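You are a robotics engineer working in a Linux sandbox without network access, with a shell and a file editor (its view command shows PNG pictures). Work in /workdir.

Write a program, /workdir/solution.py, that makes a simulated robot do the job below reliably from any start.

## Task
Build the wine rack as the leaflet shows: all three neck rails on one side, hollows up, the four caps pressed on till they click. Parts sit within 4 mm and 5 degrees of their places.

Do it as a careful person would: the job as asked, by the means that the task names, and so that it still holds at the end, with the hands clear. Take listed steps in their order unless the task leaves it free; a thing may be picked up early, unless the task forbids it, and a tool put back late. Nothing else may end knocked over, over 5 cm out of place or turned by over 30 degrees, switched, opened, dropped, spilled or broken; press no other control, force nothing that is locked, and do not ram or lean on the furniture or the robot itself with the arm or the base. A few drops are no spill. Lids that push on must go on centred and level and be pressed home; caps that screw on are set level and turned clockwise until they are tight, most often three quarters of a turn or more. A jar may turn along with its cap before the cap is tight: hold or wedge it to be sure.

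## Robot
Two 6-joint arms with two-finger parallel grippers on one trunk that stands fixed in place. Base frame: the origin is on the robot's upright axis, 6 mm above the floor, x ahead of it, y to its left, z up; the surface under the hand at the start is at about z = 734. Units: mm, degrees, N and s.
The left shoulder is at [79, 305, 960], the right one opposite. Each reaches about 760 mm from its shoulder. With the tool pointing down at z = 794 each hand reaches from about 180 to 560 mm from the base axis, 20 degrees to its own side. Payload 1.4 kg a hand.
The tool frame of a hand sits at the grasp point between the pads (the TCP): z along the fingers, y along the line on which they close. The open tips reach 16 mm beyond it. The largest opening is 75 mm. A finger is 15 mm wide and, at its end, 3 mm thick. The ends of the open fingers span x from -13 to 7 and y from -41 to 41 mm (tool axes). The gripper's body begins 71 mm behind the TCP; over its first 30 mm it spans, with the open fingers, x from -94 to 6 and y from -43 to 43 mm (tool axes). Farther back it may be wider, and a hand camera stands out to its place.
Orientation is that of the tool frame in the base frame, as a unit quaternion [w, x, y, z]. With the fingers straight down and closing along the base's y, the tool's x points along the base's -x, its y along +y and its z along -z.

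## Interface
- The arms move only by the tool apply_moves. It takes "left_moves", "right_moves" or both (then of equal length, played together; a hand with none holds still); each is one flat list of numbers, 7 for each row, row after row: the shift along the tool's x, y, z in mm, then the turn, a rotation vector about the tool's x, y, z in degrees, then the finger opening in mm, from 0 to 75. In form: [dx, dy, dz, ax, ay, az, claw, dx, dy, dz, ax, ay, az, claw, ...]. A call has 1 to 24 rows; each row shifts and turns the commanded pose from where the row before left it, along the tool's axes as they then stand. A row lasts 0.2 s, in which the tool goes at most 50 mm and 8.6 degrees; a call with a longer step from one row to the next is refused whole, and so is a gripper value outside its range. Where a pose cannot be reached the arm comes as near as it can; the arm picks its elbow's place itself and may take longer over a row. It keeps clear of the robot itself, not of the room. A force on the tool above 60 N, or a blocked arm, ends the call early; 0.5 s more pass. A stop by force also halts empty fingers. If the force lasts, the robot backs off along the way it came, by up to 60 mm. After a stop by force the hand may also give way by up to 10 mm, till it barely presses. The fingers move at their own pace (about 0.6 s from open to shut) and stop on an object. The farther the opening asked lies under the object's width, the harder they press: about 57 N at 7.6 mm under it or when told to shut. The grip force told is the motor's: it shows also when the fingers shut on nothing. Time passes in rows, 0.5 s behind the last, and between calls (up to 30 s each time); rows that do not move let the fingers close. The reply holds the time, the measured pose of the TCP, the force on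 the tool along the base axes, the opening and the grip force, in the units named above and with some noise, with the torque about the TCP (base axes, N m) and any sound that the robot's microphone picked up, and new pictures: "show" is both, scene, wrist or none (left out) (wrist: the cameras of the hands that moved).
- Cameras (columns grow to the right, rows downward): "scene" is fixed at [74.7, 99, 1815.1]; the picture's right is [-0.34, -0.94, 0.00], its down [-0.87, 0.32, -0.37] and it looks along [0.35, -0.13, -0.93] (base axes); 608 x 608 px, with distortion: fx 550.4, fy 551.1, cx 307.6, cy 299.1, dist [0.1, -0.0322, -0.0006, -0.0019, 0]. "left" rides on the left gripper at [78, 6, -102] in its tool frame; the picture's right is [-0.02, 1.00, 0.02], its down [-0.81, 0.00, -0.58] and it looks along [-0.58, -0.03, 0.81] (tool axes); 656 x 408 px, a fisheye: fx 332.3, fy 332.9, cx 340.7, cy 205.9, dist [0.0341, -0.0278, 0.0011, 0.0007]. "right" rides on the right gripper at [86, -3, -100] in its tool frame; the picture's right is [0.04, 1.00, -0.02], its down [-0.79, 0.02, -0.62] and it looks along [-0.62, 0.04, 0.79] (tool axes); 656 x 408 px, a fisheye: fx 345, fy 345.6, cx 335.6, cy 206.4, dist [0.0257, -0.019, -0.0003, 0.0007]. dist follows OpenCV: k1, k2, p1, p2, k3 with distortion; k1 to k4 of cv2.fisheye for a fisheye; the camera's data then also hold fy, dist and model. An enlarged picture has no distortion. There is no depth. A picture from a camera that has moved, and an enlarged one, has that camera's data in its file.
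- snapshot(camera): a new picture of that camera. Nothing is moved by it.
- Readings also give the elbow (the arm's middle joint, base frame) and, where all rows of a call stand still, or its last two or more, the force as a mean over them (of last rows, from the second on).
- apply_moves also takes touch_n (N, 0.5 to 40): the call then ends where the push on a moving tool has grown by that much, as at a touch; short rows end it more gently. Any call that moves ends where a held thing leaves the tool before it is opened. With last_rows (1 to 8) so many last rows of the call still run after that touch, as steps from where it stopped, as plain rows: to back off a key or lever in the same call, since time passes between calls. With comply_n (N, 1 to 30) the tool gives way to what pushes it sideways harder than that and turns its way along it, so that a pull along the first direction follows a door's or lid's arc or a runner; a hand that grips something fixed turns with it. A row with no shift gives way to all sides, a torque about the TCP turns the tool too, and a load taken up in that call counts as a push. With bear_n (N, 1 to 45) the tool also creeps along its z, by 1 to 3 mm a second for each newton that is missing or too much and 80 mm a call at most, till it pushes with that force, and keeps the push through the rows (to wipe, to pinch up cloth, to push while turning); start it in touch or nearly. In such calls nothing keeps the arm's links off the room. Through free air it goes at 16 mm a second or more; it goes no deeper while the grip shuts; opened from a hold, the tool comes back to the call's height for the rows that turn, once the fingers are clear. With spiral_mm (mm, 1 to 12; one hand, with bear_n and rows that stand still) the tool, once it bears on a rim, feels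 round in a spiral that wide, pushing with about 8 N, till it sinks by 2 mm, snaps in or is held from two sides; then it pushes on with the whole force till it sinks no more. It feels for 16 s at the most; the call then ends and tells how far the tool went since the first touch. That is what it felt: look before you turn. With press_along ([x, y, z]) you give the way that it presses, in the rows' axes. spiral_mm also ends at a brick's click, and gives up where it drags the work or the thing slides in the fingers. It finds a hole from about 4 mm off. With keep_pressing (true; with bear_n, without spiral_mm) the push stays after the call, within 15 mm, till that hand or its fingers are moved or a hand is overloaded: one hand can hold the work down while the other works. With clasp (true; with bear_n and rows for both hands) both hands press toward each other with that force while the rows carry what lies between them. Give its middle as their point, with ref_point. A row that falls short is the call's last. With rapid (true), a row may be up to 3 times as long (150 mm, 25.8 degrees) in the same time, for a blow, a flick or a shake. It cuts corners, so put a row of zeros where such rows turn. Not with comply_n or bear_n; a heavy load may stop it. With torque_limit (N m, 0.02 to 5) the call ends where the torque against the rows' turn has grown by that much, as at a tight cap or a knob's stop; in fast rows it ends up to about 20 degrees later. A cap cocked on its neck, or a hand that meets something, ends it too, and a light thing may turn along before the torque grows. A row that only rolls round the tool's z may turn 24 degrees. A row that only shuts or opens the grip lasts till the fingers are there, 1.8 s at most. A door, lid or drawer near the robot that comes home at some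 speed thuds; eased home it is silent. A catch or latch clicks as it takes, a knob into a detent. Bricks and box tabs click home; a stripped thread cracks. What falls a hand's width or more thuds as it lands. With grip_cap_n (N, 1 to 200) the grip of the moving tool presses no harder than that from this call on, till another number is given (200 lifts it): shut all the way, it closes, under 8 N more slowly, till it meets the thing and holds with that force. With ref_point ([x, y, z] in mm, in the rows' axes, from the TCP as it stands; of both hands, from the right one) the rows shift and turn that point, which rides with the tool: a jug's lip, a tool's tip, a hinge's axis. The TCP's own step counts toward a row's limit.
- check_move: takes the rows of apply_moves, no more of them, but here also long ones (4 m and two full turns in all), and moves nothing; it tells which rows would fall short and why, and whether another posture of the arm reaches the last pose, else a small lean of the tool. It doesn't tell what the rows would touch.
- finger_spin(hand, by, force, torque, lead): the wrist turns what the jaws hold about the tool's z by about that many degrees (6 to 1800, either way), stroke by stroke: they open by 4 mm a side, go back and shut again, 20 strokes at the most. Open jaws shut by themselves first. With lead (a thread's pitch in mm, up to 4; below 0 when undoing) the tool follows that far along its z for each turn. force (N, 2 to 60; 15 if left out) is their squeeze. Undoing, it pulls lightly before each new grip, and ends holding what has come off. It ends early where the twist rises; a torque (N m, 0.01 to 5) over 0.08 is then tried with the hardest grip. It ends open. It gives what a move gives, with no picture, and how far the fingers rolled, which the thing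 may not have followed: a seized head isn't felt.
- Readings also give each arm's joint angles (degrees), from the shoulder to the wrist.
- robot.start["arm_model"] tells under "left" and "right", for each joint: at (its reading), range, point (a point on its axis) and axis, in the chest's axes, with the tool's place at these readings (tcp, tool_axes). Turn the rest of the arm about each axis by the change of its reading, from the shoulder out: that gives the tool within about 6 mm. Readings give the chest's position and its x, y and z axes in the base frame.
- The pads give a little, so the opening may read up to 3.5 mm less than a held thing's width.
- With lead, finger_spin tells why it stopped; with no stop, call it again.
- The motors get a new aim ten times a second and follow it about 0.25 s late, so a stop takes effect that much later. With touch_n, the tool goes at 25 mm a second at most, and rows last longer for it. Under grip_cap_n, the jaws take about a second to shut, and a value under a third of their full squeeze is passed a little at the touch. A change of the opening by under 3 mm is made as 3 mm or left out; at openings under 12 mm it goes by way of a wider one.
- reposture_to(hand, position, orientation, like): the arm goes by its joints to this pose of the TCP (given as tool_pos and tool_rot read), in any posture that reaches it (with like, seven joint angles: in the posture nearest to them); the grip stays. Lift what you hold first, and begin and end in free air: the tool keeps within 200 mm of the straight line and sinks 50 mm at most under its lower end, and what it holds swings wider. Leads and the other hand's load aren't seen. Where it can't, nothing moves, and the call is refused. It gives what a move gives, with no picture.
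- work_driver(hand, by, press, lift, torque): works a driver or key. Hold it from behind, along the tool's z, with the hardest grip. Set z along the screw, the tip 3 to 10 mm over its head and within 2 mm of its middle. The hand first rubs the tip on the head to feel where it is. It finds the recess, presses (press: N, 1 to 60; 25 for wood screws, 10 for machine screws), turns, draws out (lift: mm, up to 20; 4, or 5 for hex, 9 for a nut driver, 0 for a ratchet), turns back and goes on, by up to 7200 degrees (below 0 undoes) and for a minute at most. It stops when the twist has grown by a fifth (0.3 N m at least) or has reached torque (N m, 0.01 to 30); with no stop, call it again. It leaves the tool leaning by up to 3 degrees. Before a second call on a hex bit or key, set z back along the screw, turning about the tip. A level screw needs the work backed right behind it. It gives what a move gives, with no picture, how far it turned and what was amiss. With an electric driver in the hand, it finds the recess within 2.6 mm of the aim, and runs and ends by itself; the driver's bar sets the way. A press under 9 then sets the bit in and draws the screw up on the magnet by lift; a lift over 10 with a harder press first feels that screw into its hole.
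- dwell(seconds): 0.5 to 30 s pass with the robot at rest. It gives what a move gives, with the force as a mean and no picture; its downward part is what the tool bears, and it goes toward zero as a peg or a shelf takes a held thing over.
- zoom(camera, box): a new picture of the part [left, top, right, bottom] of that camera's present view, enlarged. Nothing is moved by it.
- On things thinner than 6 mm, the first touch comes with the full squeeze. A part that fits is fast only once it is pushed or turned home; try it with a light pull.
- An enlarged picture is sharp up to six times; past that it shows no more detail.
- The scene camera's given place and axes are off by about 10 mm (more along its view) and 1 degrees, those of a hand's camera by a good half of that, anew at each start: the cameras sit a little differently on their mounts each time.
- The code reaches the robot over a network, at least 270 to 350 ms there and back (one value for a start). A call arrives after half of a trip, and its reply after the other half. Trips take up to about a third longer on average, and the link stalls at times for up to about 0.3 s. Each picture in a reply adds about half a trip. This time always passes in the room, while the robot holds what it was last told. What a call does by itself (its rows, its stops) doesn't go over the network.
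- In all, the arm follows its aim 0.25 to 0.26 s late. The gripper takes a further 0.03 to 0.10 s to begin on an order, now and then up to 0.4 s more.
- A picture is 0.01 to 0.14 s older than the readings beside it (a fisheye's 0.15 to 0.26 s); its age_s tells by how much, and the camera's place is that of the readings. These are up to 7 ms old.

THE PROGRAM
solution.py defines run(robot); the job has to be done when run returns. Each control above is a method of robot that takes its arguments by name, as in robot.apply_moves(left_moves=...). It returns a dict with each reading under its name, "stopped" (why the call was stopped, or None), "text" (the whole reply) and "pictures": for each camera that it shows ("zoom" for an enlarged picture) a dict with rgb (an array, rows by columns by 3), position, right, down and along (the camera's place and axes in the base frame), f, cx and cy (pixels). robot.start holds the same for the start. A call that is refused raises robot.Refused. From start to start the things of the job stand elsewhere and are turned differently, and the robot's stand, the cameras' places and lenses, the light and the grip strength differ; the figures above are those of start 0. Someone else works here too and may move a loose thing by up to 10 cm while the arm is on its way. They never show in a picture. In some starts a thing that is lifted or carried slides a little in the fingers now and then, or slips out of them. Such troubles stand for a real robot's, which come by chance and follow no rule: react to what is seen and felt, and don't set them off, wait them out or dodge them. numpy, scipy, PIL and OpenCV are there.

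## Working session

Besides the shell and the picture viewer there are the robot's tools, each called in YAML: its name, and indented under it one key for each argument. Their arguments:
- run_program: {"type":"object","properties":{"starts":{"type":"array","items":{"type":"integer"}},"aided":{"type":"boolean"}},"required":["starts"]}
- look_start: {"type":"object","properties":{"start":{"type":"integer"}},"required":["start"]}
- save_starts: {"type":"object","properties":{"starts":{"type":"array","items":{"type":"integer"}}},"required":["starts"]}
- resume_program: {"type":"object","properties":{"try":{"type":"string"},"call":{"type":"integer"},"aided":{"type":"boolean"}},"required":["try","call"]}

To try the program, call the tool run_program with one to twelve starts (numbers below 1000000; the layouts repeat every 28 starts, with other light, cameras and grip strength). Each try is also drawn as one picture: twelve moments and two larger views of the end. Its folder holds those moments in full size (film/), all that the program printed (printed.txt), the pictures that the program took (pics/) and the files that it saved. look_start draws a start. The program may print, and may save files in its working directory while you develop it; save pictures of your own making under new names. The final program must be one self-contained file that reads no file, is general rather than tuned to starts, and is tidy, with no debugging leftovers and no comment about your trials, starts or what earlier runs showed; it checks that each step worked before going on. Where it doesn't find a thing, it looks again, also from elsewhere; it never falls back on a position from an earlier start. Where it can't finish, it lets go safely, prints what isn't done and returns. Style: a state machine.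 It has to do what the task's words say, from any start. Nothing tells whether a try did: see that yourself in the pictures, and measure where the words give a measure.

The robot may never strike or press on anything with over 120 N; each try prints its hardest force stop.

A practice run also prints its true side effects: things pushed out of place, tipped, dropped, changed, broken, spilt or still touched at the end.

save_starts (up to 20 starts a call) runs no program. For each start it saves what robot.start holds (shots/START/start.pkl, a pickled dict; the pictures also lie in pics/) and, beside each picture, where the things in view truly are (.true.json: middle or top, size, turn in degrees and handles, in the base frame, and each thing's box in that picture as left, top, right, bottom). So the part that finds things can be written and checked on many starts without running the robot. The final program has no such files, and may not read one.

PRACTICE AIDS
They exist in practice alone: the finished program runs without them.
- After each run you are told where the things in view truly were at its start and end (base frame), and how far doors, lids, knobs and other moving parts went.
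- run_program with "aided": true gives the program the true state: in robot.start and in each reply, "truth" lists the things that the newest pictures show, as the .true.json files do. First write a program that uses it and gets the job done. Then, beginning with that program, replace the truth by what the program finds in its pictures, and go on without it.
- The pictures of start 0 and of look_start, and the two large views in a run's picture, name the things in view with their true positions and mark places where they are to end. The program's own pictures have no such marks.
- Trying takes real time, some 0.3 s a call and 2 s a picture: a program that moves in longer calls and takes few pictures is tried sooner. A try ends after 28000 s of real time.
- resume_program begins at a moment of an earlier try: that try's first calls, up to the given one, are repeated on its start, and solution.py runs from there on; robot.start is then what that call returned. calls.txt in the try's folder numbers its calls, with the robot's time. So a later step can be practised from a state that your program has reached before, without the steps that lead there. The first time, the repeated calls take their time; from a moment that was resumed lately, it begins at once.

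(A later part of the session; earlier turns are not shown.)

```bash
cd /workdir; cat src/80_job.py
```

```text
# ---------------------------------------------------------------- the job

# Poses from which the left hand overlooks the table: x, y, z, yaw, tilt.
SURVEY = [(260, 330, 985, 0, 0), (250, 360, 985, 60, 0), (350, 350, 980, 70, 0), (400, 340, 970, 0, 3),
          (420, 150, 980, -25, 12), (280, 130, 985, -20, 0), (340, 150, 980, -90, 0), (300, 340, 980, -80, 0)]
LOOKOUTS = {side: [tool_pose(*np.multiply(pose, (1, sign, 1, sign, 1))) for pose in SURVEY]
            for side, sign in SIDES.items()}
MAX_SURVEYS = 3
MAX_TROUBLES = 12       # since the last part went in
HARDEST_PRESS, LONGEST_LAG = 48, 95
NUDGES = (.8, 3.5, -2)  # of the aim at a peg after so many misses: toward the camera, which tells depth least well


class Job:
    """The state machine. Each state is a method that does its step, checks it and gives the next state."""

    def __init__(self, robot):
        self.world = World({side: read_pose(robot.start, side) for side in SIDES})
        self.arms = Arms(robot, self.world)
        self.steps = leaflet()
        self.seats = sum(self.steps, [])
        self.planner = self.base = self.errand = None
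        self.last_seen, self.troubles = [], 0
        self.sorted = self.planned = self.rack_astray = False

    def run(self, state):
        while state:
            try:
                state = state()
            except (Trouble, ValueError, self.arms.robot.Refused) as trouble:
                print(f'Trouble: {trouble}.')
                self.troubles += 1
                if not self.planner:
                    state = self.survey if self.troubles < MAX_SURVEYS else self.report
                elif self.troubles < MAX_TROUBLES + 4:
                    state = self.recover
                else:
                    state = self.give_up if self.troubles < MAX_TROUBLES + 8 else self.report

    # ------------------------------------------------------------ helpers

    def view(self, side):
        view = self.arms.view(side)
        self.world.prepare(view)
        return view

    def look(self, side, part, wary=False):
        """Takes a picture and fits the world to it. Tells whether the part shows where it should.

        A rail that sits askew in the fingers would jam on its pegs, so a wary look asks more of one.
        """
        view = self.view(side)
        rack_in_view = self.world.agreement(view)[self.base][0] > 150
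        agreement = self.world.track(view, [self.base, part] if rack_in_view else [part])
        if rack_in_view:
            self.rack_astray = agreement[self.base][1] < .5
        return agreement[part][1] > (.7 if wary and part.kind in RAILS else .45 if part.holder == side else .55)

    def overlook(self, target):
        """Takes an empty hand to where it sees this point. Tells which hand."""
        side, pose = self.planner.lookout(target)
        self.park(OTHER[side])
        self.travel(side, pose)
        self.arms.set_fingers(75, side)
        return side

    def confirm(self, side, part):
        """Tells whether a part shows where it should, from here or else from another place."""
        return self.look(side, part) or self.look(self.overlook(self.world.top(part)), part)

    def travel(self, side, goal, held=None):
        self.arms.follow(side, self.planner.way(side, goal, self.arms.gap(side), held))

    def park(self, side):
        if miss(self.world.readings[side], PARKED[side]) > 20:
            self.travel(side, self.world.hand_frame(side, PARKED[side])[0])

    def reach_for(self, side, part, grip, shut=False):
        """Brings the hand before a part. Tells whether that is still there."""
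        if shut:
            self.park(side)     # it may still straddle a peg
        self.arms.set_fingers(0 if shut else opening_for(part.kind, self.world.scale), side)
        self.travel(side, backed_off(self.world.pose(part) @ grip, 50, part.kind in BY_PEG))
        return self.look(side, part)

    def straddle(self, side, part, grip):
        """Brings the fingers to either side of a part. Leaning ones close in early, to stay off the table."""
        def before(distance):
            return backed_off(self.world.pose(part) @ grip, distance, part.kind in BY_PEG or distance < 10)

        arms, lean = self.arms, lean_of(grip)
        arms.steer(side, before(50), 4)
        arms.steer(side, before(36), 2)
        if (lean > 1 or part.kind == 'cap') and not self.look(side, part):
            raise Trouble(f'the {part.kind} does not show between the fingers')
        if lean > 1:
            arms.steer(side, before(30), 1.5)
            arms.steer(side, before(17), 2)
        arms.steer(side, before(5), 2)
        if lean > 1:
            _, width, _, top = np.multiply(HOLDS[part.kind], self.world.scale)
            arms.set_fingers(min(arms.opening[side], width + 4 + top * lean / 100), side)
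        arms.steer(side, before(0))
        if norm((self.world.hand(side) - before(0))[:3, 3]) > 6:
            raise Trouble(f'the fingers do not get to the {part.kind}')

    def goal(self):
        """The pose in which the errand leaves its part."""
        errand = self.errand
        return (self.planner.seat_pose(errand.seat) if errand.spot is None else errand.spot) @ errand.turn

    def over_goal(self, height):
        """The pose of the hand that holds the part so high over its goal."""
        return shift(z=height) @ self.goal() @ self.world.grip(self.errand.part)

    def height(self):
        return self.world.pose(self.errand.part)[2, 3] - self.goal()[2, 3]

    def holding(self):
        return self.arms.gap(self.errand.side) > .7 * HOLDS[self.errand.part.kind][1]

    def forget(self, part):
        """Has a part that is not where it should be searched for."""
        self.last_seen.append(self.world.pose(part)[:2, 3])
        self.world.parts.remove(part)
        self.planned = False
        self.troubles += 1
        return self.choose

    def lose(self, part):
        self.arms.set_fingers(opening_for(part.kind, self.world.scale), self.errand.side)
        return self.forget(part)

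    # ------------------------------------------------------------ states

    def survey(self):
        """Pictures the table from above with each hand in turn; after a failure, from somewhat other places."""
        arms, views = self.arms, []
        world = self.world = arms.world = World(self.world.readings)
        arms.swing('right', PARKED['right'])
        for side, sign in SIDES.items():
            for pose in LOOKOUTS[side]:
                arms.swing(side, shift(*self.troubles * np.array([8, -12 * sign, -12])) @ pose)
                views.append(arms.view(side))
            for pose in (LOOKOUTS[side][0], PARKED[side]):
                arms.swing(side, pose)
        readings = dict(world.readings)
        calibrate_cameras(world, views)
        self.base = find_base(world, views)
        if not self.base:
            raise Trouble('the base does not show')
        find_parts(world, views)
        for view in views:
            world.observe(view)     # which places the views well enough for the less clear parts
        self.planner = Planner(world, find_parts(world, views), self.steps)
        for side in SIDES:
            world.moved(side, readings[side])
        return self.choose

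    def plan(self):
        if not self.sorted:
            sort_uprights(self.world)
        if not any(seat.part for seat in self.seats):
            self.planner.plan_slide()
        self.sorted = self.planned = True
        return self.choose

    def choose(self):
        planner, self.errand = self.planner, None
        if not planner.open_seats() or self.troubles >= MAX_TROUBLES:
            return self.finish
        if self.rack_astray:
            return self.find_rack
        if any(part.doubt >= 1 for part in self.world.parts):
            return self.check
        if lacking(self.world, KIT):
            return self.search
        self.last_seen = []
        upset = [part for part in self.world.loose() if part.kind in FALLEN or lies_aslant(part.anchor)]
        self.errand = next(filter(None, map(planner.clear_away, upset)), None)
        if self.errand:
            return self.reach
        if not self.planned:
            return self.plan
        if planner.slide and not planner.slide.blockers:
            return self.slide_base
        self.errand = planner.clear_away(planner.slide.blockers[0]) if planner.slide else planner.next_errand()
        return self.reach if self.errand else self.make_room

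    def make_room(self):
        """No part that is due can be fetched: one of them gets a closer look, and a neighbour is moved out of its way."""
        world, planner, kinds = self.world, self.planner, [seat.kind for seat in self.planner.open_seats()]
        due = planner.slide.blockers if planner.slide else [part for part in world.loose() if proper(part.kind) in kinds]
        part = world.random.choice(due)
        part.doubt = 1
        self.errand = next(filter(None, map(planner.clear_away, planner.neighbours(part))), None)
        if not self.errand:
            raise Trouble(f'the {part.kind} cannot be fetched')
        self.troubles += 1
        return self.reach

    def check(self):
        """Takes a close look at the loose part that is most in doubt."""
        part = max(self.world.parts, key=lambda part: part.doubt)
        self.troubles += .5
        part.doubt = 0
        shows = self.confirm(self.overlook(self.world.top(part)), part)
        part.doubt = 0
        return self.choose if shows else self.forget(part)

    def slide_base(self):
        arms, world, base, slide = self.arms, self.world, self.base, self.planner.slide
        self.park('right')
        for side in SIDES:
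            if not self.reach_for(side, base, slide.grips[side]) or miss(world.pose(base), slide.sweep[0]) > 25:
                raise Trouble('the base is not where it was')
            self.straddle(side, base, slide.grips[side])
        arms.set_fingers(0, *SIDES)
        if min(map(arms.gap, SIDES)) < PEG_RADIUS:
            raise Trouble('the fingers missed a peg of the base')
        poses = np.array(between(world.pose(base), flat(slide.sweep[-1], world.table), 8))
        arms.send({side: arms.reading_at(side, poses @ slide.grips[side]) for side in SIDES})
        arms.relax(*SIDES)
        arms.set_fingers(opening_for('base', world.scale), *SIDES)
        world.lay(base, poses[-1], 6 * ON_TABLE)
        self.planner.slide = None
        for side in SIDES:
            arms.move(side, shift(z=50) @ world.hand(side))
            self.look(side, base)
        self.park('right')
        return self.choose

    def reach(self):
        side, part = self.errand.side, self.errand.part
        planned, raking = self.world.pose(part), self.errand.stroke is not None
        self.park(OTHER[side])
        shows = self.reach_for(side, part, self.errand.grip, raking)
        if not shows or norm((self.world.pose(part) - planned)[:3, 3]) > 12:
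            return self.lose(part)
        return self.choose if self.rack_astray else self.rake if raking else self.grasp

    def rake(self):
        side, part, hook = self.errand.side, self.errand.part, self.errand.grip
        self.straddle(side, part, hook)
        self.arms.move(side, shift(*self.errand.stroke) @ self.world.pose(part) @ hook, 4)
        self.world.lay(part, self.goal(), 6 * ON_TABLE)
        return self.withdraw

    def grasp(self):
        arms, world, side, part, grip = self.arms, self.world, self.errand.side, self.errand.part, self.errand.grip
        self.straddle(side, part, grip)
        arms.set_fingers(0, side)
        if not self.holding():
            raise Trouble(f'the fingers missed the {part.kind}')
        down = world.hand(side)
        world.attach(part, side, inv(squared(part.kind, inv(world.pose(part)) @ down)))
        world.loosen(part, np.array([1, .3, 1, .5, 1, .5]) + lean_of(grip) / 10, down)
        arms.move(side, shift(z=HOVER) @ down, 6)
        if not self.look(side, part):
            arms.move(side, down, 3)
            return self.lose(part)
        if part.kind in BY_PEG:
            arms.move(side, shift(z=40) @ down, 6)
        return self.carry

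    def carry(self):
        errand, planner = self.errand, self.planner
        self.travel(errand.side, self.over_goal(planner.seat_lift(errand.seat) if errand.spot is None else HOVER), errand.part)
        shows = self.look(errand.side, errand.part, wary=errand.part.troubles < 2)
        if errand.spot is not None:
            return self.set_down
        if not shows or self.rack_astray:
            raise Trouble(f'the {errand.part.kind} or the rack does not show where it should')
        return self.insert

    def set_down(self):
        for height in (6, 3, -1.5):
            self.arms.move(self.errand.side, self.over_goal(height), 3)
        return self.stand_up if self.errand.turn[2, 2] < .99 else self.release

    def stand_up(self):
        """Lets go of a part that had fallen over. A bar settles as the finger is drawn from under it."""
        arms, world, side, part = self.arms, self.world, self.errand.side, self.errand.part
        shape = SHAPES[part.kind]
        arms.move(side, self.over_goal(-4), 3)
        world.lay(part, flat(world.pose(part) @ scaled(shape.pose, world.scale), world.table), 4 * ON_TABLE)
        part.kind = shape.before
        arms.set_fingers(arms.gap(side) + 12, side)
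        arms.move(side, shift(*-24 * unit(world.hand(side)[:2, 2])) @ world.hand(side), 3)
        return self.withdraw

    def insert(self):
        arms, world, side, part, seat = self.arms, self.world, self.errand.side, self.errand.part, self.errand.seat
        top = seat.depth * world.scale
        arms.steer(side, self.over_goal(top + 7), 3)
        arms.steer(side, self.over_goal(top + 3), 1.5)
        if not self.look(side, part) or self.rack_astray:
            raise Trouble(f'the {seat.kind} does not show over its place')
        nudge = shift(*NUDGES[self.errand.misses % len(NUDGES)] * unit(world.hand(side)[:2, 0]))
        arms.steer(side, nudge @ self.over_goal(top + 2))
        start, lag, arms.clicked = world.pose(part), inv(world.readings[side]) @ arms.command[side], False
        for height in np.linspace(top - 7, -2, round(top / 12) + (seat.kind != 'cap')):
            goal = arms.reading_at(side, nudge @ self.over_goal(height)) @ lag
            arms.send({side: between(arms.command[side], goal, 3)})
            limit, strayed = min(height + 8, top - 3), norm((world.pose(part) - start)[:2, 3]) > 5.5
            if strayed or self.height() > limit and (arms.force(side)[2] > 7 or seat.kind == 'cap'):
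                arms.relax(side)    # which lets a part slide off the peg's chamfer
                if strayed or self.height() > limit:
                    self.errand.misses += 1
                    raise Trouble(f'the {seat.kind} does not go on')
        return self.press if seat.kind == 'cap' else self.release

    def press(self):
        arms, side = self.arms, self.errand.side
        eased = shift(z=-np.clip(self.height(), 0, 3)) @ arms.command[side]
        for _ in range(16):
            if arms.clicked or arms.force(side)[2] > HARDEST_PRESS or arms.lag(side) > LONGEST_LAG or self.height() < -25:
                break
            arms.bear_down(side, 4)
        arms.send({side: between(arms.command[side], eased, 5)})
        if not arms.clicked:
            self.troubles += 1
            raise Trouble('the cap did not click')
        return self.release

    def release(self):
        arms, world, side, part, seat = self.arms, self.world, self.errand.side, self.errand.part, self.errand.seat
        seated = self.errand.spot is None
        if seated and not arms.clicked:
            if not self.look(side, part) or miss(world.pose(part), self.goal()) > 11:
                raise Trouble(f'the {part.kind} is not in its place')
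        arms.relax(side)
        arms.set_fingers(max(arms.gap(side) + 8, opening_for(part.kind, world.scale)), side)
        arms.clicked = False
        if seated:
            world.attach(part, self.base, seat.anchor @ self.errand.turn)
            world.loosen(part, (.3, .3, 1, .2, .2, .1))
            seat.part = part
        else:
            world.lay(part, flat(world.pose(part), world.table), 2 * ON_TABLE)
            if self.planner.slide and part in self.planner.slide.blockers:
                self.planner.slide.blockers.remove(part)
        return self.withdraw

    def withdraw(self):
        side, part, seated = self.errand.side, self.errand.part, self.errand.spot is None
        distance = 30 if part.kind in RAILS else 22
        self.arms.move(side, backed_off(self.world.hand(side), distance, seated or part.kind in BY_PEG))
        if not self.confirm(side, part):
            self.errand.seat.part = None
            return self.lose(part)
        part.detours += not seated
        self.troubles = 0 if seated else self.troubles + (part.detours > 3)
        return self.choose

    def recover(self):
        """Stops all pushing. A part that is still held is tried again, and now and then put down to be taken anew."""
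        arms, world, errand = self.arms, self.world, self.errand
        arms.relax(*SIDES)
        if not errand:
            for side in SIDES:
                if arms.opening[side] == 0:
                    arms.set_fingers(opening_for('base', world.scale), side)
                    self.rack_astray = True
            self.planned = False
            return self.choose
        side, part = errand.side, errand.part
        part.troubles += 1
        if arms.opening[side] > 0 and part.holder != side:
            return self.choose
        if part.holder != side or not self.holding():
            return self.lose(part)
        if arms.clicked:
            return self.release
        if errand.spot is None and norm((world.pose(part) - self.goal())[:2, 3]) < 15:
            for _ in range(3):
                rise = self.planner.seat_lift(errand.seat) - self.height()
                if rise > 4:
                    arms.move(side, shift(z=rise) @ world.hand(side), 4)
        shows = self.look(side, part, wary=True) and not self.rack_astray
        if not shows or part.troubles % 3 == 0 or self.troubles >= MAX_TROUBLES:
            self.errand = self.planner.detour(part, errand.seat) or errand
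        return self.carry

    def find_rack(self):
        """Looks at the rack from new places till it has shown twice where it is thought to be."""
        world, base, sightings = self.world, self.base, 0
        for _ in range(6):
            before = world.pose(base)
            view = self.view(self.overlook(carry(before, (0, 0, BOARD + RAIL))))
            sightings = (sightings + 1) * (world.track(view, [base])[base][1] > .6)
            if sightings == 2:
                self.rack_astray = self.planned = False
                return self.choose
            if not sightings:
                empty = copy.copy(world)
                empty.parts = world.loose()
                pose = guess_base(empty, view)[1]
                world.lay(base, pose @ turn('z', 180 * (pose[:3, 0] @ before[:3, 0] < 0)), 8 * ON_TABLE)
                if world.observe(view)[base][1] < .5:
                    world.lay(base, flat(before, world.table), 8 * ON_TABLE)
        raise Trouble('the rack is not to be seen')

    def search(self):
        """Looks for lacking parts wherever bare table hasn't shown yet, at first where they were or their like is."""
        world, room, views = self.world, self.planner.room, []
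        points = np.dstack([MAP, np.full(MAP.shape[:2], world.table + 10)])
        likely = (room.rim > 0) & (room.tall > 0) & (MAP[..., 0] > 150) & (world.distance(points, world.resting()) > 10)
        hints = self.last_seen or places_of(world, [kind for kind in KIT if lacking(world, (kind,))])
        for radius in np.geomspace(20, 300, 10):
            cover = cover_map(world, views, 4) if views else np.nan
            weight = likely * np.where(room.holder > 0, np.nan_to_num(cover, nan=.1), .02)
            weight *= 1e-9 + sum(np.exp(-norm(MAP - place) / radius) for place in hints)
            target = world.random.choice(points.reshape(-1, 3), p=weight.ravel() / weight.sum())
            try:
                views.append(self.view(self.overlook(target)))
            except Trouble:
                self.arms.relax(*SIDES)
                continue
            world.track(views[-1], [])
            if any(part.doubt >= 1 for part in world.parts):
                return self.check
            if len(views) > 1:
                find_parts(world, views, room)
            if not lacking(world, KIT):
                return self.choose
        self.troubles += MAX_TROUBLES // 2
        raise Trouble('a part is not to be seen')

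    def finish(self):
        for side in SIDES:
            self.park(side)
        return self.report

    def give_up(self):
        """Lowers whatever is still held till it rests on something, and lets go of it."""
        arms, world = self.arms, self.world
        arms.relax(*SIDES)
        for side in SIDES:
            if arms.opening[side] == 0:
                while arms.lag(side) < FREE_LAG and world.hand(side)[2, 3] > world.table + 18:
                    arms.move(side, shift(z=-6) @ world.hand(side))
                arms.set_fingers(arms.gap(side) + 16, side)
                arms.move(side, shift(z=60) @ world.hand(side))
        return self.finish

    def report(self):
        empty = Counter(seat.kind for seat in self.seats if not seat.part)
        print('Not fitted: ' + ', '.join(f'{n} x {kind}' for kind, n in empty.items()) if empty else 'The rack is built.')


def run(robot):
    job = Job(robot)
    job.run(job.survey)
```

```bash
cd /workdir; cat src/50_find.py
```

```text
# ---------------------------------------------------------------- finding the parts

CELL = 3.
MAP = np.stack(np.meshgrid(np.arange(60, 1020, CELL), np.arange(-690, 900, CELL), indexing='ij'), -1)
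HOLDER_HEIGHT, HOLDER_PITCH = 8., 56.      # of the plate that the uprights come on


def table_redness(views):
    """The redness under which one camera shows the table, its least red large area."""
    counts, bins = np.histogram(np.concatenate([view.redness()[view.open] for view in views]), 150, (-1.2, .3))
    counts = ndimage.gaussian_filter1d(counts.astype(float), 3)
    peaks = (counts == ndimage.maximum_filter1d(counts, 15)) & (counts > .15 * counts.max())
    return bins[np.argmax(peaks)] + .13


def cover_map(world, views, height):
    """For each cell: 0 where bare table shows, 1 where only unknown things do, NaN where nothing does."""
    points = np.dstack([MAP, np.full(MAP.shape[:2], world.table + height)]).astype(np.float32)
    shown = [view.lookup(view.open * (1 + view.bare.astype(np.uint8)), view.project(points)) for view in views]
    cover = np.where(np.max(shown, 0) == 2, 0, np.nan).astype(np.float32)
    cover[MAP[..., 0] < SHELF.high[0] + 20] = np.nan
    for value, code in ((0, 2), (1, 1)):
        for view, codes in zip(views, shown):
            ask = np.isnan(cover) & (codes == code)
            ask[ask] = ~world.hidden(view.pose[:3, 3], points[ask])
            cover[ask] = value
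    return cover


def on_map(values, points):
    i = np.clip((points[..., :2] - MAP[0, 0]) / CELL + .5, 0, np.array(values.shape) - 1).astype(int)
    return values[i[..., 0], i[..., 1]]


def distance_to(cells):
    """Signed distance of each cell from a region of the map."""
    outer, inner = (cv2.distanceTransform(c.astype(np.uint8), cv2.DIST_L2, 5) for c in (~cells, cells))
    return CELL * np.clip(outer - inner, -1e3, 1e3)


def box_mean(image, length, width, yaw):
    """The mean of a map over a turned rectangle round each cell."""
    n = int(np.hypot(length, width) / 2 / CELL)
    offsets = CELL * np.stack(np.mgrid[-n:n + 1, -n:n + 1], -1) @ turn('z', yaw)[:2, :2]
    kernel = (np.abs(offsets) <= (length / 2, width / 2)).all(-1).astype(np.float32)
    return cv2.filter2D(image, -1, kernel / kernel.sum())


def footprint(cover, size, yaw, rim):
    """For each cell: the cover inside a rectangle of this size, and in a band round it."""
    inner, tight, wide = (box_mean(cover, *(size + extra), yaw) for extra in (-rim, rim, 3 * rim))
    share = float(np.prod(size + rim) / np.prod(size + 3 * rim))
    return inner, (wide - share * tight) / (1 - share)


def edge_score(kind, poses, scale, views, pieces, smeared, hidden=None):
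    """For each pose of a part: how much of its outline, less what is hidden, lies on edges of the pictures."""
    edges = SHAPES[kind].edges
    found = expected = 0
    for view in views:
        in_camera = inv(view.pose) @ poses
        eyes = -(in_camera[:, None, :3, 3] @ in_camera[:, :3, :3])[:, 0] / scale
        shown, bounding = visible_pieces(edges, eyes, view.focal[0])
        sums = np.cumsum(shown * (.5 + .5 * bounding) * norm(edges[:, 1]))
        ends = sums[len(edges) - 1::len(edges)]
        lengths = np.diff(ends, prepend=0)
        picks = np.searchsorted(sums, ends[:, None] - lengths[:, None] * (np.arange(pieces) + .5) / pieces)
        middle, step = (edges[:, k][picks % len(edges)] * scale for k in (0, 1))
        uv = view.pixels(carry(in_camera, middle))
        direction = view.pixels(carry(in_camera, middle + unit(step))) - uv
        weight = view.lookup(view.open, uv) * norm(direction) / pieces
        if hidden:
            weight[weight > 0] *= ~hidden(view.pose[:3, 3], carry(poses, middle)[weight > 0])
        found += (weight * view.edge_support(uv, direction, smeared)).sum(1)
        expected += weight.sum(1)
    return found / (expected + .3)


def edge_scores(world, kind, poses, views, pieces, smeared=True):
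    return in_batches(lambda some: edge_score(kind, some, world.scale, views, pieces, smeared), poses, 300)


def climb(world, kind, poses, views, aslant=False):
    """Nudges poses ever less to where their outlines fit best, dropping the poorer ones. Gives the best score and pose."""
    (length, _, height), rounds, count = SHAPES[kind].size, 5 + len(poses) // 4, 40 + 10 * len(poses)
    for width, kept in zip(np.geomspace(5, .35, rounds), np.geomspace(len(poses), 1, rounds).astype(int)):
        steps = np.hstack([np.zeros((6, 1, kept)), width * world.random.normal(size=(6, count // kept, kept))])
        (x, y, yaw), (z, pitch, roll) = steps[:3], aslant * steps[3:]
        if kind not in ROUND:   # some tries go far lengthwise, where the outline tells least
            far = world.random.random(x.shape) < width / 8
            x, (y, z, yaw, pitch, roll) = x * (1 + 2 * far), np.array([y, z, yaw, pitch, roll]) * ~far
        tries = (poses[:kept] @ shift(x, y, z + height / 2) @ turn('z', yaw * 100 / max(length, 40)) @ turn('y', pitch / 2)
                 @ turn('x', 2 * roll * (proper(kind) in BARS)) @ shift(z=-height / 2))
        score = edge_scores(world, kind, tries.reshape(-1, 4, 4), views, 100, width > 1.5).reshape(len(tries), -1)
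        order = np.argsort(-score.max(0))
        poses = tries[score.argmax(0)[order], order]
    return score.max(), poses[0]


def guess_base(world, view):
    """The large rectangle with bare table round it that is most like the base: score and pose."""
    yaws = np.arange(0, 180, 6)
    cover = np.nan_to_num(cover_map(world, [view], BOARD), nan=.55)
    prints = (footprint(cover, SHAPES['base'].size[:2] * world.scale, yaw, 24) for yaw in yaws)
    score = np.array([2 * inside[::2, ::2] - around[::2, ::2] - 1 for inside, around in prints])
    k, i, j = np.unravel_index(np.argsort(-score, axis=None)[:1500], score.shape)
    poses = shift(*MAP[2 * i, 2 * j].T, world.table) @ turn('z', yaws[k])
    score = score[k, i, j] + edge_scores(world, 'base', poses, [view], 80)
    return score.max(), poses[score.argmax()]


def lies_aslant(pose):
    return pose[2, 2] < 1 - 1e-9


def vacant(world, poses):
    return world.distance(poses[..., :3, 3] + 10 * Z, world.resting()) > 7


def search(world, kinds, views, cover, floor):
    """Yields (pose, kind) for parts of these kinds on the covered cells, the clearest first."""
    size = SHAPES[kinds[0]].size[:2] * world.scale
    cover, places = np.nan_to_num(cover, nan=.8), []
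    for yaw in range(0, 180, 180 if kinds[0] in ROUND else 3):
        inside, around = footprint(cover, size, yaw, 8)
        fit = (inside > .88) & ((around < .85) | (floor > 0))
        places.append(np.c_[MAP[fit], np.full(fit.sum(), yaw), around[fit] + world.random.random(fit.sum())])
    places = np.concatenate(places)
    x, y, yaw, _ = places[np.argsort(places[:, 3])[:20000]].T
    poses = shift(x, y, world.table + on_map(floor, np.c_[x, y])) @ turn('z', yaw)
    poses = poses[vacant(world, poses)]
    score = edge_scores(world, kinds[0], poses, views, 24)
    while len(poses):
        best = score.argmax()
        fit = max(((*climb(world, kind, poses[[best]], views), kind) for kind in kinds), key=lambda f: f[0])
        yield fit[1:]
        apart = (np.abs(carry(inv(fit[1]), poses[:, :3, 3])[:, :2]) > .9 * size).any(1)
        apart[best] = False
        poses, score = poses[apart], score[apart]


def search_dropped(world, kinds, views, cells):
    """Yields (pose, kind) for a part that lies over these cells on one of its sides, level or aslant on other things."""
    def guesses(kind, aslant, n=30000):
        length, _, height = SHAPES[kind].size * world.scale
        spine = np.outer(np.linspace(-.42, .42, 7), length * X) + height / 2 * Z
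        near, far = aslant * np.maximum(0, world.random.uniform(-25, 52, (2, n)))
        yaw, roll, along = world.random.uniform((0, -35, -.4), (360, 35, .4), (n, 3)).T
        poses = (shift(*world.random.choice(cells, n).T, world.table + (near + far) / 2) @ turn('z', yaw)
                 @ shift(along * length) @ turn('y', (near - far) / length / RAD)
                 @ turn('x', aslant * roll * (proper(kind) in BARS)))
        for view in views:
            poses = poses[~view.lookup(view.bare & view.open, view.project(carry(poses, spine))).any(1)]
        return poses[world.distance(carry(poses, spine), world.resting()).min(1) > -4][:3000]

    for aslant in (False, True)[:1 + (proper(kinds[0]) != 'cap')]:
        seeds = []
        for kind in kinds:
            poses = np.concatenate([guesses(kind, aslant) for _ in range(4)])
            for pieces, kept in ((24, 600), (100, 40)):
                poses = poses[np.argsort(-edge_scores(world, kind, poses, views, pieces))[:kept]]
            if len(poses):
                seeds.append(climb(world, kind, poses, views, aslant)[1])
        for kind in kinds if seeds else ():     # one side may be mistaken for another
            yield climb(world, kind, np.array(4 * seeds), views, aslant)[1], kind


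class Room:
    """Distance maps of what is not a part: the table's rim, the uprights' holder, tall things, the wall."""

    def __init__(self, cover, uprights):
        regions, _ = ndimage.label(distance_to(cover == 0) < -8)
        sizes = np.bincount(regions.ravel())
        bare = MAP[(regions > 0) & (sizes[regions] > .05 * sizes[1:].max())]
        corners = cv2.boxPoints(cv2.minAreaRect(bare.astype(np.float32)))
        middles = (corners + np.roll(corners, 1, 0)) / 2
        normals = unit(middles - corners.mean(0))
        beyond = MAP @ normals.T - (middles * normals).sum(1) - 8
        self.rim = -beyond.max(-1)
        large = distance_to(distance_to((cover == 1) & (self.rim > 0)) < -33) < 38
        cells = np.zeros(cover.shape, bool)
        for place in uprights:
            cells |= norm(MAP - place[:2]) < 75
        self.holder = distance_to(ndimage.binary_opening(cells & (cover != 0) & (self.rim > 0), np.ones((15, 15))))
        self.tall = distance_to(large & (cover != 0) & ~cells)
        self.wall = -beyond[..., normals[:, 1].argmax()]


def calibrate_cameras(world, views):
    """Fits the fingers in the mean of each camera's pictures, where all else is washed out."""
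    for side in SIDES:
        own = [view for view in views if view.side == side]
        mean = copy.copy(own[0])
        mean.rgb, mean.gap = np.mean([view.rgb for view in own], 0), np.mean([view.gap for view in own])
        mean.grain = np.inf     # lifted shadows would make the dark fingers look thinner
        world.mounts[side] = inv(mean.reading) @ mean.pose
        world.observe(mean)
        for view in own:
            view.mask_hand(world.mount(side))
        world.table_redness[side] = table_redness(own)
        for view in own:
            world.prepare(view)


def find_base(world, views):
    """Finds the base with each hand's camera, and by it the errors of both arms. None if it doesn't show."""
    twins = []
    for side in SIDES:
        world.parts.clear()
        guesses = sorted(((*guess_base(world, view), view) for view in views if view.side == side),
                         key=lambda guess: -guess[0])
        twins.append(world.add('base', guesses[0][1], 25 * ON_TABLE))
        for doubt, (_, _, view) in itertools.product((12, 4), guesses):
            world.observe(view, doubt)
    world.fuse(*twins)
    for side in SIDES:
        length, share = np.transpose([world.observe(view)[twins[1]] for view in views if view.side == side])
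        if length @ share <= .6 * length.sum():
            return None
    return twins[1]


def lacking(world, kinds):
    return sum(KIT[kind] for kind in kinds) - sum(proper(part.kind) in kinds for part in world.parts)


def places_of(world, kinds):
    return np.array([world.pose(part)[:2, 3] for part in world.parts if part.kind in kinds])


def find_parts(world, views, known_room=None):
    """Adds the parts of the kit that are still lacking and show in the views. Gives the room round them."""
    for kinds in (RAILS, UPRIGHTS, ('side tie',), ('cap',), ()):
        if not lacking(world, kinds) and (kinds or known_room):
            continue
        cover = cover_map(world, views, 4)
        room = known_room or Room(cover, places_of(world, UPRIGHTS))
        if not kinds:
            return room
        cover[(room.rim < -10) | (room.tall < 5) & (kinds[0] in ('side tie', 'cap'))] = 0
        floor = np.zeros(cover.shape)
        cells = MAP[(distance_to(cover == 1) < -4) & (room.holder > 0) & (room.tall > 0) & (room.rim > 0)]
        sought = [search_dropped(world, [form for form in (*BARS, *FALLEN) if proper(form) == kind], views, cells)
                  for kind in kinds if known_room and len(cells) and lacking(world, (kind,))]
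        if kinds == UPRIGHTS:
            cover = cover * cover_map(world, views, SLEEVE)
            floor = HOLDER_HEIGHT * ((room.holder < 0) | (known_room is None))
        fits = [fit for found in (search(world, kinds, views, cover, floor), *sought)
                for fit in itertools.islice(found, 2 * lacking(world, kinds) + 2)]
        for least in (.58, .38 if kinds == UPRIGHTS else .52):      # the clear ones first, as they may hide the others
            scores = [edge_score(kind, pose[None], world.scale, views, 100, False, world.hidden)[0]
                      - .08 * (kind in FALLEN) - .04 * lies_aslant(pose) for pose, kind in fits if lacking(world, kinds)]
            for score, (pose, kind) in sorted(zip(scores, fits), key=lambda fit: -fit[0]):
                if kind in UPRIGHTS:
                    kind = max(UPRIGHTS, key=lambda twin: lacking(world, (twin,)))
                if score > least and lacking(world, (proper(kind),)) and vacant(world, pose):
                    uneven = 2.5 if lies_aslant(pose) else kind in UPRIGHTS
                    world.add(kind, pose, 1.5 * ON_TABLE + uneven * np.array([0, 0, 1, .4, .4, 0]))


def sort_uprights(world):
    """The uprights look alike, but come in two rows: the lower ones in front, and behind those that take the caps."""
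    places, fits = places_of(world, UPRIGHTS), []
    slots = np.transpose(grid((-.5, .5), (-1.5, -.5, .5, 1.5))) * HOLDER_PITCH * world.scale
    for turned in slots @ turn('z', np.arange(-88, 90, 4))[:, :2, :2]:
        cost = np.minimum(norm(places[:, None] - places.mean(0) - turned), .7 * HOLDER_PITCH) ** 2
        i, j = linear_sum_assignment(cost)
        fits.append((cost[i, j].sum(), (slots[j, 0] > 0).tolist()))
    for part, behind in zip([part for part in world.parts if part.kind in UPRIGHTS], min(fits)[1]):
        part.kind = UPRIGHTS[behind]
```

```bash
cd /workdir; sed -n 1,260p src/60_plan.py
```

```text
# ---------------------------------------------------------------- planning

HOVER = 11.     # between a held part and what it is about to meet
DETOUR = 16.    # the cost of putting a part down and taking it anew
NEVER = 1e3     # the cost of what can't be done
RAKE = 45.      # how far a part that no grip reaches is drawn over the table

# How each kind is held: the height of the pinch on the part, the part's width there,
# how far from the fingertips the pinch lies, and the height at which the pinched sides end.
HOLDS = {**dict.fromkeys(RAILS, (20, 22, 13, 34)), **dict.fromkeys(UPRIGHTS, (92, 12, 13, 126)),
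         'side tie': (7, 22, 6, 12), 'cap': (9, 26, 7, 19), 'base': (48, 12, 13, 74),
         **{kind: (top - 5 if SHAPES[kind].rolls else top / 2, width, 6, top)
            for kind in FALLEN for _, width, top in [SHAPES[kind].size]}}
BY_PEG = {**dict.fromkeys(UPRIGHTS, 145), 'base': 55}   # kinds held by a peg, and the headroom that they need
PARKED = {'left': tool_pose(178, 399, 1000, 40), 'right': tool_pose(110, -445, 1000, -70)}


def opening_for(kind, scale):
    return HOLDS[kind][1] * scale + 16


def lean_of(grip):
    return np.degrees(np.abs(np.arcsin(grip[..., 2, 1])))


def backed_off(tools, distance, upward):
    """Tool poses this far up, or back along the fingers; leaning fingers go back more steeply."""
    return shift(z=distance) @ tools if upward else tools @ shift(0, distance * tools[..., 2, 1] / 2, -distance)


def grips_for(kind, scale, awkward=False):
    """Poses of the tool in a part's frame, and what each costs. Awkward ones serve only to fetch it."""
    height, width, depth, top = HOLDS[kind] * np.array([scale, scale, 1, scale])
    tilts, leans, yaws, places = np.arange(-35, 41, 5), [0], [0], [0, -45, 45] if kind in BARS else [0]
    length, from_top = SHAPES[kind].size[0], kind in FALLEN and proper(kind) in ROUND
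    if kind in BY_PEG:
        tilts = np.arange(-35, 61, 5)
    elif from_top:
        tilts, yaws, places = np.arange(-40, 51, 5), (0, 180), 4 - length * np.array([.11, .25, .38])
    elif awkward:
        tilts, leans = np.arange(-45, 51, 5), np.arange(-40, 41, 8 if kind in RAILS else 4)
        places = [0] if kind == 'cap' else (length / 2 - 35) * np.array([0, -1, 1])
    tilt, lean, yaw, along = grid(tilts, leans, yaws, places)
    height = height - 7 * (kind in RAILS) * (np.abs(along) == 45)     # under a hollow
    grips = (shift(along * scale, 0, height) @ turn('x', lean) @ tool_pose(0, 0, 0, yaw, tilt)
             @ shift(.36 * depth - .5, 0, depth - FINGER[0, 0]))
    tip = carry(grips, finger_corners(1, 0)[0, :2])[..., 2].min(1)
    slope = np.tan(np.radians(np.abs(lean)))
    lift = np.maximum(0, np.maximum(2.5, 1 + (width / 2 + 5) * slope) - tip)
    grips = shift(0, -lift * np.sign(lean) * slope, lift) @ grips
    cost = ((tilt - 10) / 30) ** 2 + np.abs(lean) / 2 + np.abs(along) / 20
    cost += DETOUR * from_top * (grips[:, 0, 2] > -.45)     # such a grip can't stand it up
    pinches = tip + lift + width / 2 * slope < top - 4
    return grips[pinches], cost[pinches]


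def hooks_for(kind, scale):
    """Poses of the shut fingers behind a part, in its frame; where drawing them along y puts the part; and costs."""
    _, width, _, top = np.multiply(HOLDS[kind], scale)
    length, bar = SHAPES[kind].size[0] * scale, proper(kind) in BARS
    tilt, lean, yaw, depth, end = grid(np.arange(-40, 41, 10), (30, 40, 50, 60), (0, 180), (7, 3 * (kind != 'cap')),
                                       (0, -1, 1) if bar else [0])
    behind = width / 2 + (depth + 3) / np.tan(np.radians(80 - lean))
    hooks = (shift(.42 * end * length, -behind, top - depth + np.abs(tilt) / 14) @ turn('x', -lean)
             @ tool_pose(0, 0, 0, yaw, tilt) @ shift(z=-FINGER[0, 0]))
    return hooks, shift(0, RAKE * (1 - .64 * end ** 2)) @ turn('z', 1.52 * end * RAKE / length / RAD), 5 * end ** 2 - depth


def squared(kind, grip):
    """The grip as it becomes when the closing pads have pushed the part square between them."""
    across = unit(grip[:3, 1] * (kind in ROUND, 1, 0))
    grip = grip.copy()
    grip[:3, :3] = Rotation.align_vectors(across, grip[:3, 1])[0].as_matrix() @ grip[:3, :3]
    return shift(*-(grip[:3, 3] @ across) * across) @ grip


def turns_of(kind):
    """The turns about its upright axis that leave a part, or a peg of the base, the same to the fingers."""
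    return turn('z', np.arange(0, 360, 180 if proper(kind) in BARS else 20 if kind in KIT else 360))


def hand_balls(gap, mount):
    """Balls that fill the fingers, the gripper and the camera: x, y, z and radius in the tool frame."""
    balls = [(x, y, -86, 17) for x in (-78, -55, -32, -10) for y in (-28, 0, 28)]
    balls += [(-44, 0, z, 33) for z in (-115, -140, -166)]
    balls += [(*carry(mount, (0, 0, -10)), 21), (45, 0, -125, 16), (10, 0, -125, 16)]
    for z in (14.5, 9, 2, -6, -15, -26, -39, -56):
        front, rear, thick = (np.interp(-z, -FINGER[:, 0], FINGER[:, k]) for k in (1, 2, 3))
        balls += [(x, sign * (gap + thick) / 2, z, thick / 2)
                  for x in np.linspace(front - thick / 3, rear + thick / 2, 3 + (z < -10)) for sign in (-1, 1)]
    return np.array(balls)


def part_balls(kind, scale):
    """Balls that fill a part, in its own frame."""
    size = SHAPES[kind].size * scale
    radius = min(size) / 2
    x, y, z = grid(*(np.linspace(radius, length - radius, round(length / 20)) - length / 2 for length in size))
    return np.c_[x, y, z + size[2] / 2, np.full(len(x), max(radius, 11))]


@dataclass
class Errand:
    """One hand takes a part to its seat, or to a spot on the table on the way there."""
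    cost: float
    side: str
    part: Part
    grip: np.ndarray    # the tool in the part's frame
    turn: np.ndarray    # the part in the frame of the seat or the spot
    seat: Seat
    spot: np.ndarray = None
    stroke: np.ndarray = None   # of the shut fingers, if the part is only raked
    misses: int = 0

    def __lt__(self, other):
        return self.cost < other.cost


@dataclass
class Slide:
    """Both hands slide the base through the poses of a sweep, once the blockers are out of its way."""
    sweep: np.ndarray
    blockers: list
    grips: dict


class Planner:
    """Finds grips, spots and ways that the arms can reach without touching anything."""

    def __init__(self, world, room, steps):
        self.world, self.room, self.steps = world, room, steps
        self.seats, self.slide = sum(steps, []), None

    def body(self, side, q, gap):
        """The middles and radii of balls that fill an arm at the postures q: as it truly is, and as it reads."""
        balls = {6: hand_balls(gap, self.world.mount(side)), **ARM_BALLS}
        points = [np.concatenate([carry(links[k], np.array(own)[:, :3]) for k, own in balls.items()], 1)
                  for links in (self.world.links(side, q), links_at(side, q))]
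        return np.array(points), np.concatenate(list(balls.values()))[:, 3]

    @staticmethod
    def apart(one, other):
        """The gap between two arms' bodies, judged by their large balls and their fingertips."""
        (a, r), (b, s) = ((points[..., (radii > 15) | (radii < 2), :], radii[(radii > 15) | (radii < 2)])
                          for points, radii in (one, other))
        squares = (a ** 2).sum(3)[..., None] + (b ** 2).sum(3)[..., None, :] - 2 * a @ np.swapaxes(b, 2, 3)
        return (np.sqrt(squares) - r[:, None] - s).min((0, 2, 3))

    def clearance(self, side, postures, gap, things, held=None, readings=PARKED):
        """For each posture: the least room round the arm. Fingertips may come close to the table."""
        world, room, other = self.world, self.room, OTHER[side]
        other = self.body(other, joints_for(other, readings[other])[None], 40)
        load = part_balls(held.kind, world.scale) if held else np.zeros((0, 4))
        hold = inv(world.grip(held)) if held else np.eye(4)

        def from_trunk(points, radii):
            pedestals = np.min([pedestal.distance(points) for pedestal in PEDESTALS], 0) + NEVER * (radii > 40)
            return np.minimum(SHELF.distance(points - SHELF_PLACE), pedestals)

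        def least_room(q):
            (points, as_read), radii = body = self.body(side, q, gap)
            allowed = np.minimum((from_trunk(as_read, radii) - radii).min(1) - 13, self.apart(body, other) - 22)
            points = np.concatenate([points, carry(world.links(side, q)[6] @ hold, load[:, :3])], 1)
            radii, height = np.r_[radii, load[:, 3]], points[..., 2] - world.table
            distance = np.min([world.distance(points, things), from_trunk(points, radii), on_map(room.wall, points),
                               height + 12 * (radii < 4), np.maximum(on_map(room.holder, points), height - 35),
                               on_map(room.tall, points) + np.minimum(.2 * height, 25)], 0)
            return np.minimum((distance - radii).min(1), allowed)

        return in_batches(least_room, postures, 400)

    def strain(self, side, tools, lift):
        """The joints at each tool pose and on the way up or back from it, and the cost of nearing their limits."""
        q = self.world.joints(side, backed_off(tools[..., None, :, :], np.array([0, .3, 1]) * (lift or 50), lift))
        room = self.world.joint_room(side, q).min(-1)
        _, _, elbow, _, sway, roll = np.moveaxis(q[..., 0, :], -1, 0)
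        cost = np.square([np.maximum(0, 14 - room) / 8, np.maximum(0, 48 - elbow) / 8, sway / 40, roll / 120]).sum(0)
        return q, np.where(room > 2, cost, NEVER)

    def access(self, side, kind, poses, grips, things, lift=None, margin=2):
        """For each pose of a part and each grip: the cost of getting there, and the part's best turn."""
        turns = turns_of(kind)
        q, cost = self.strain(side, poses[:, None, None] @ turns @ grips[:, None], lift or BY_PEG.get(kind))
        reached = cost < NEVER
        room = self.clearance(side, q[reached].reshape(-1, 6), opening_for(kind, self.world.scale), things)
        room = room.reshape(-1, 3).min(1)
        cost[reached] += np.where(room > margin, (np.maximum(0, 14 - room) / 6) ** 2, NEVER)
        return cost.min(2), turns[cost.argmin(2)]

    def seat_pose(self, seat):
        """Where a seat is, or will be once the base has been slid."""
        base = self.slide.sweep[-1] if self.slide else self.world.pose(self.world.parts[0])
        return base @ scaled(seat.anchor, self.world.scale)

    def seat_lift(self, seat):
        return seat.depth * self.world.scale + HOVER

    def rack(self, seats):
        """The things that will fill these seats."""
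        return [(seat.kind, self.seat_pose(seat)) for seat in seats]

    def open_seats(self):
        """The empty seats of the first step that isn't done."""
        return next(filter(None, ([seat for seat in step if not seat.part] for step in self.steps)), [])

    def surroundings(self, seat):
        """What will stand about when the step of this seat begins."""
        if seat in self.open_seats() and not self.slide:
            return self.world.resting()
        earlier = itertools.takewhile(lambda step: seat not in step, self.steps)
        return self.rack([Seat('base', np.eye(4), 0), *itertools.chain(*earlier)])

    def placing(self, side, seat, grips, ghosts=()):
        poses, things = self.seat_pose(seat)[None], self.surroundings(seat) + list(ghosts)
        cost, turns = self.access(side, seat.kind, poses, grips, things, self.seat_lift(seat))
        return cost[0], turns[0]

    def picking(self, side, part, grips, things):
        """The cost of each grip on a part. Once the part has given trouble, other and roomier grips get a chance."""
        margin = 2 + self.world.random.uniform(0, min(2 * part.troubles, 4))
        cost, turns = self.access(side, part.kind, self.world.pose(part)[None], grips, things, margin=margin)
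        return cost[0] + self.world.random.uniform(0, 3 * part.troubles, len(grips)), turns[0]

    def direct(self, parts, seats):
        """For each of these like seats of one step, and each part: the best errand straight from one to the other."""
        grips, price = grips_for(seats[0].kind, self.world.scale)
        things, errands = self.surroundings(seats[0]) + self.rack(seats), {}
        for side in SIDES:
            places = {seat: self.placing(side, seat, grips) for seat in seats}
            for part in parts:
                pick, starts = self.picking(side, part, grips, things)
                for seat, (place, ends) in places.items():
                    cost = pick + place + price
                    i = cost.argmin()
                    errands.setdefault((seat, part), []).append(
                        Errand(cost[i], side, part, starts[i] @ grips[i], ends[i] @ inv(starts[i]), seat))
        return [[min(errands[seat, part]) for part in parts] for seat in seats]

    def room_for(self, part, poses):
        """How much room a part would have on the table in each of these poses."""
        world = self.world
        things = world.resting(but=part) + self.rack(seat for seat in self.seats if not seat.part)
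        things += [('base', pose) for pose in (self.slide.sweep if self.slide else ())]
        points = carry(poses, part_balls(part.kind, world.scale)[:, :3])
        return np.min([world.distance(points, things), on_map(self.room.rim, points) + 5]
                      + [on_map(values, points) - 10 for values in (self.room.holder, self.room.tall)], 0).min(1)

    def spots(self, part):
        """Poses on the table that are free for a part, with a cost for being cramped."""
        far = 660 if part.kind in FALLEN else 600
        x, y, yaw = self.world.random.uniform((200, -480, 0), (far, 620, 360), (12000, 3)).T
        poses = shift(x, y, self.world.table) @ turn('z', yaw)
        room = self.room_for(part, poses)
        some = np.flatnonzero(room > 26)[:120 if part.kind in ROUND else 500]
        return poses[some], np.maximum(0, 50 - room[some]) / 10

    def raking(self, part, seat):
        """The roomiest errand that draws a part a little way over the table; None if there is none."""
        world, errands = self.world, []
        pose, (hooks, drawn, price) = world.pose(part), hooks_for(part.kind, world.scale)
```

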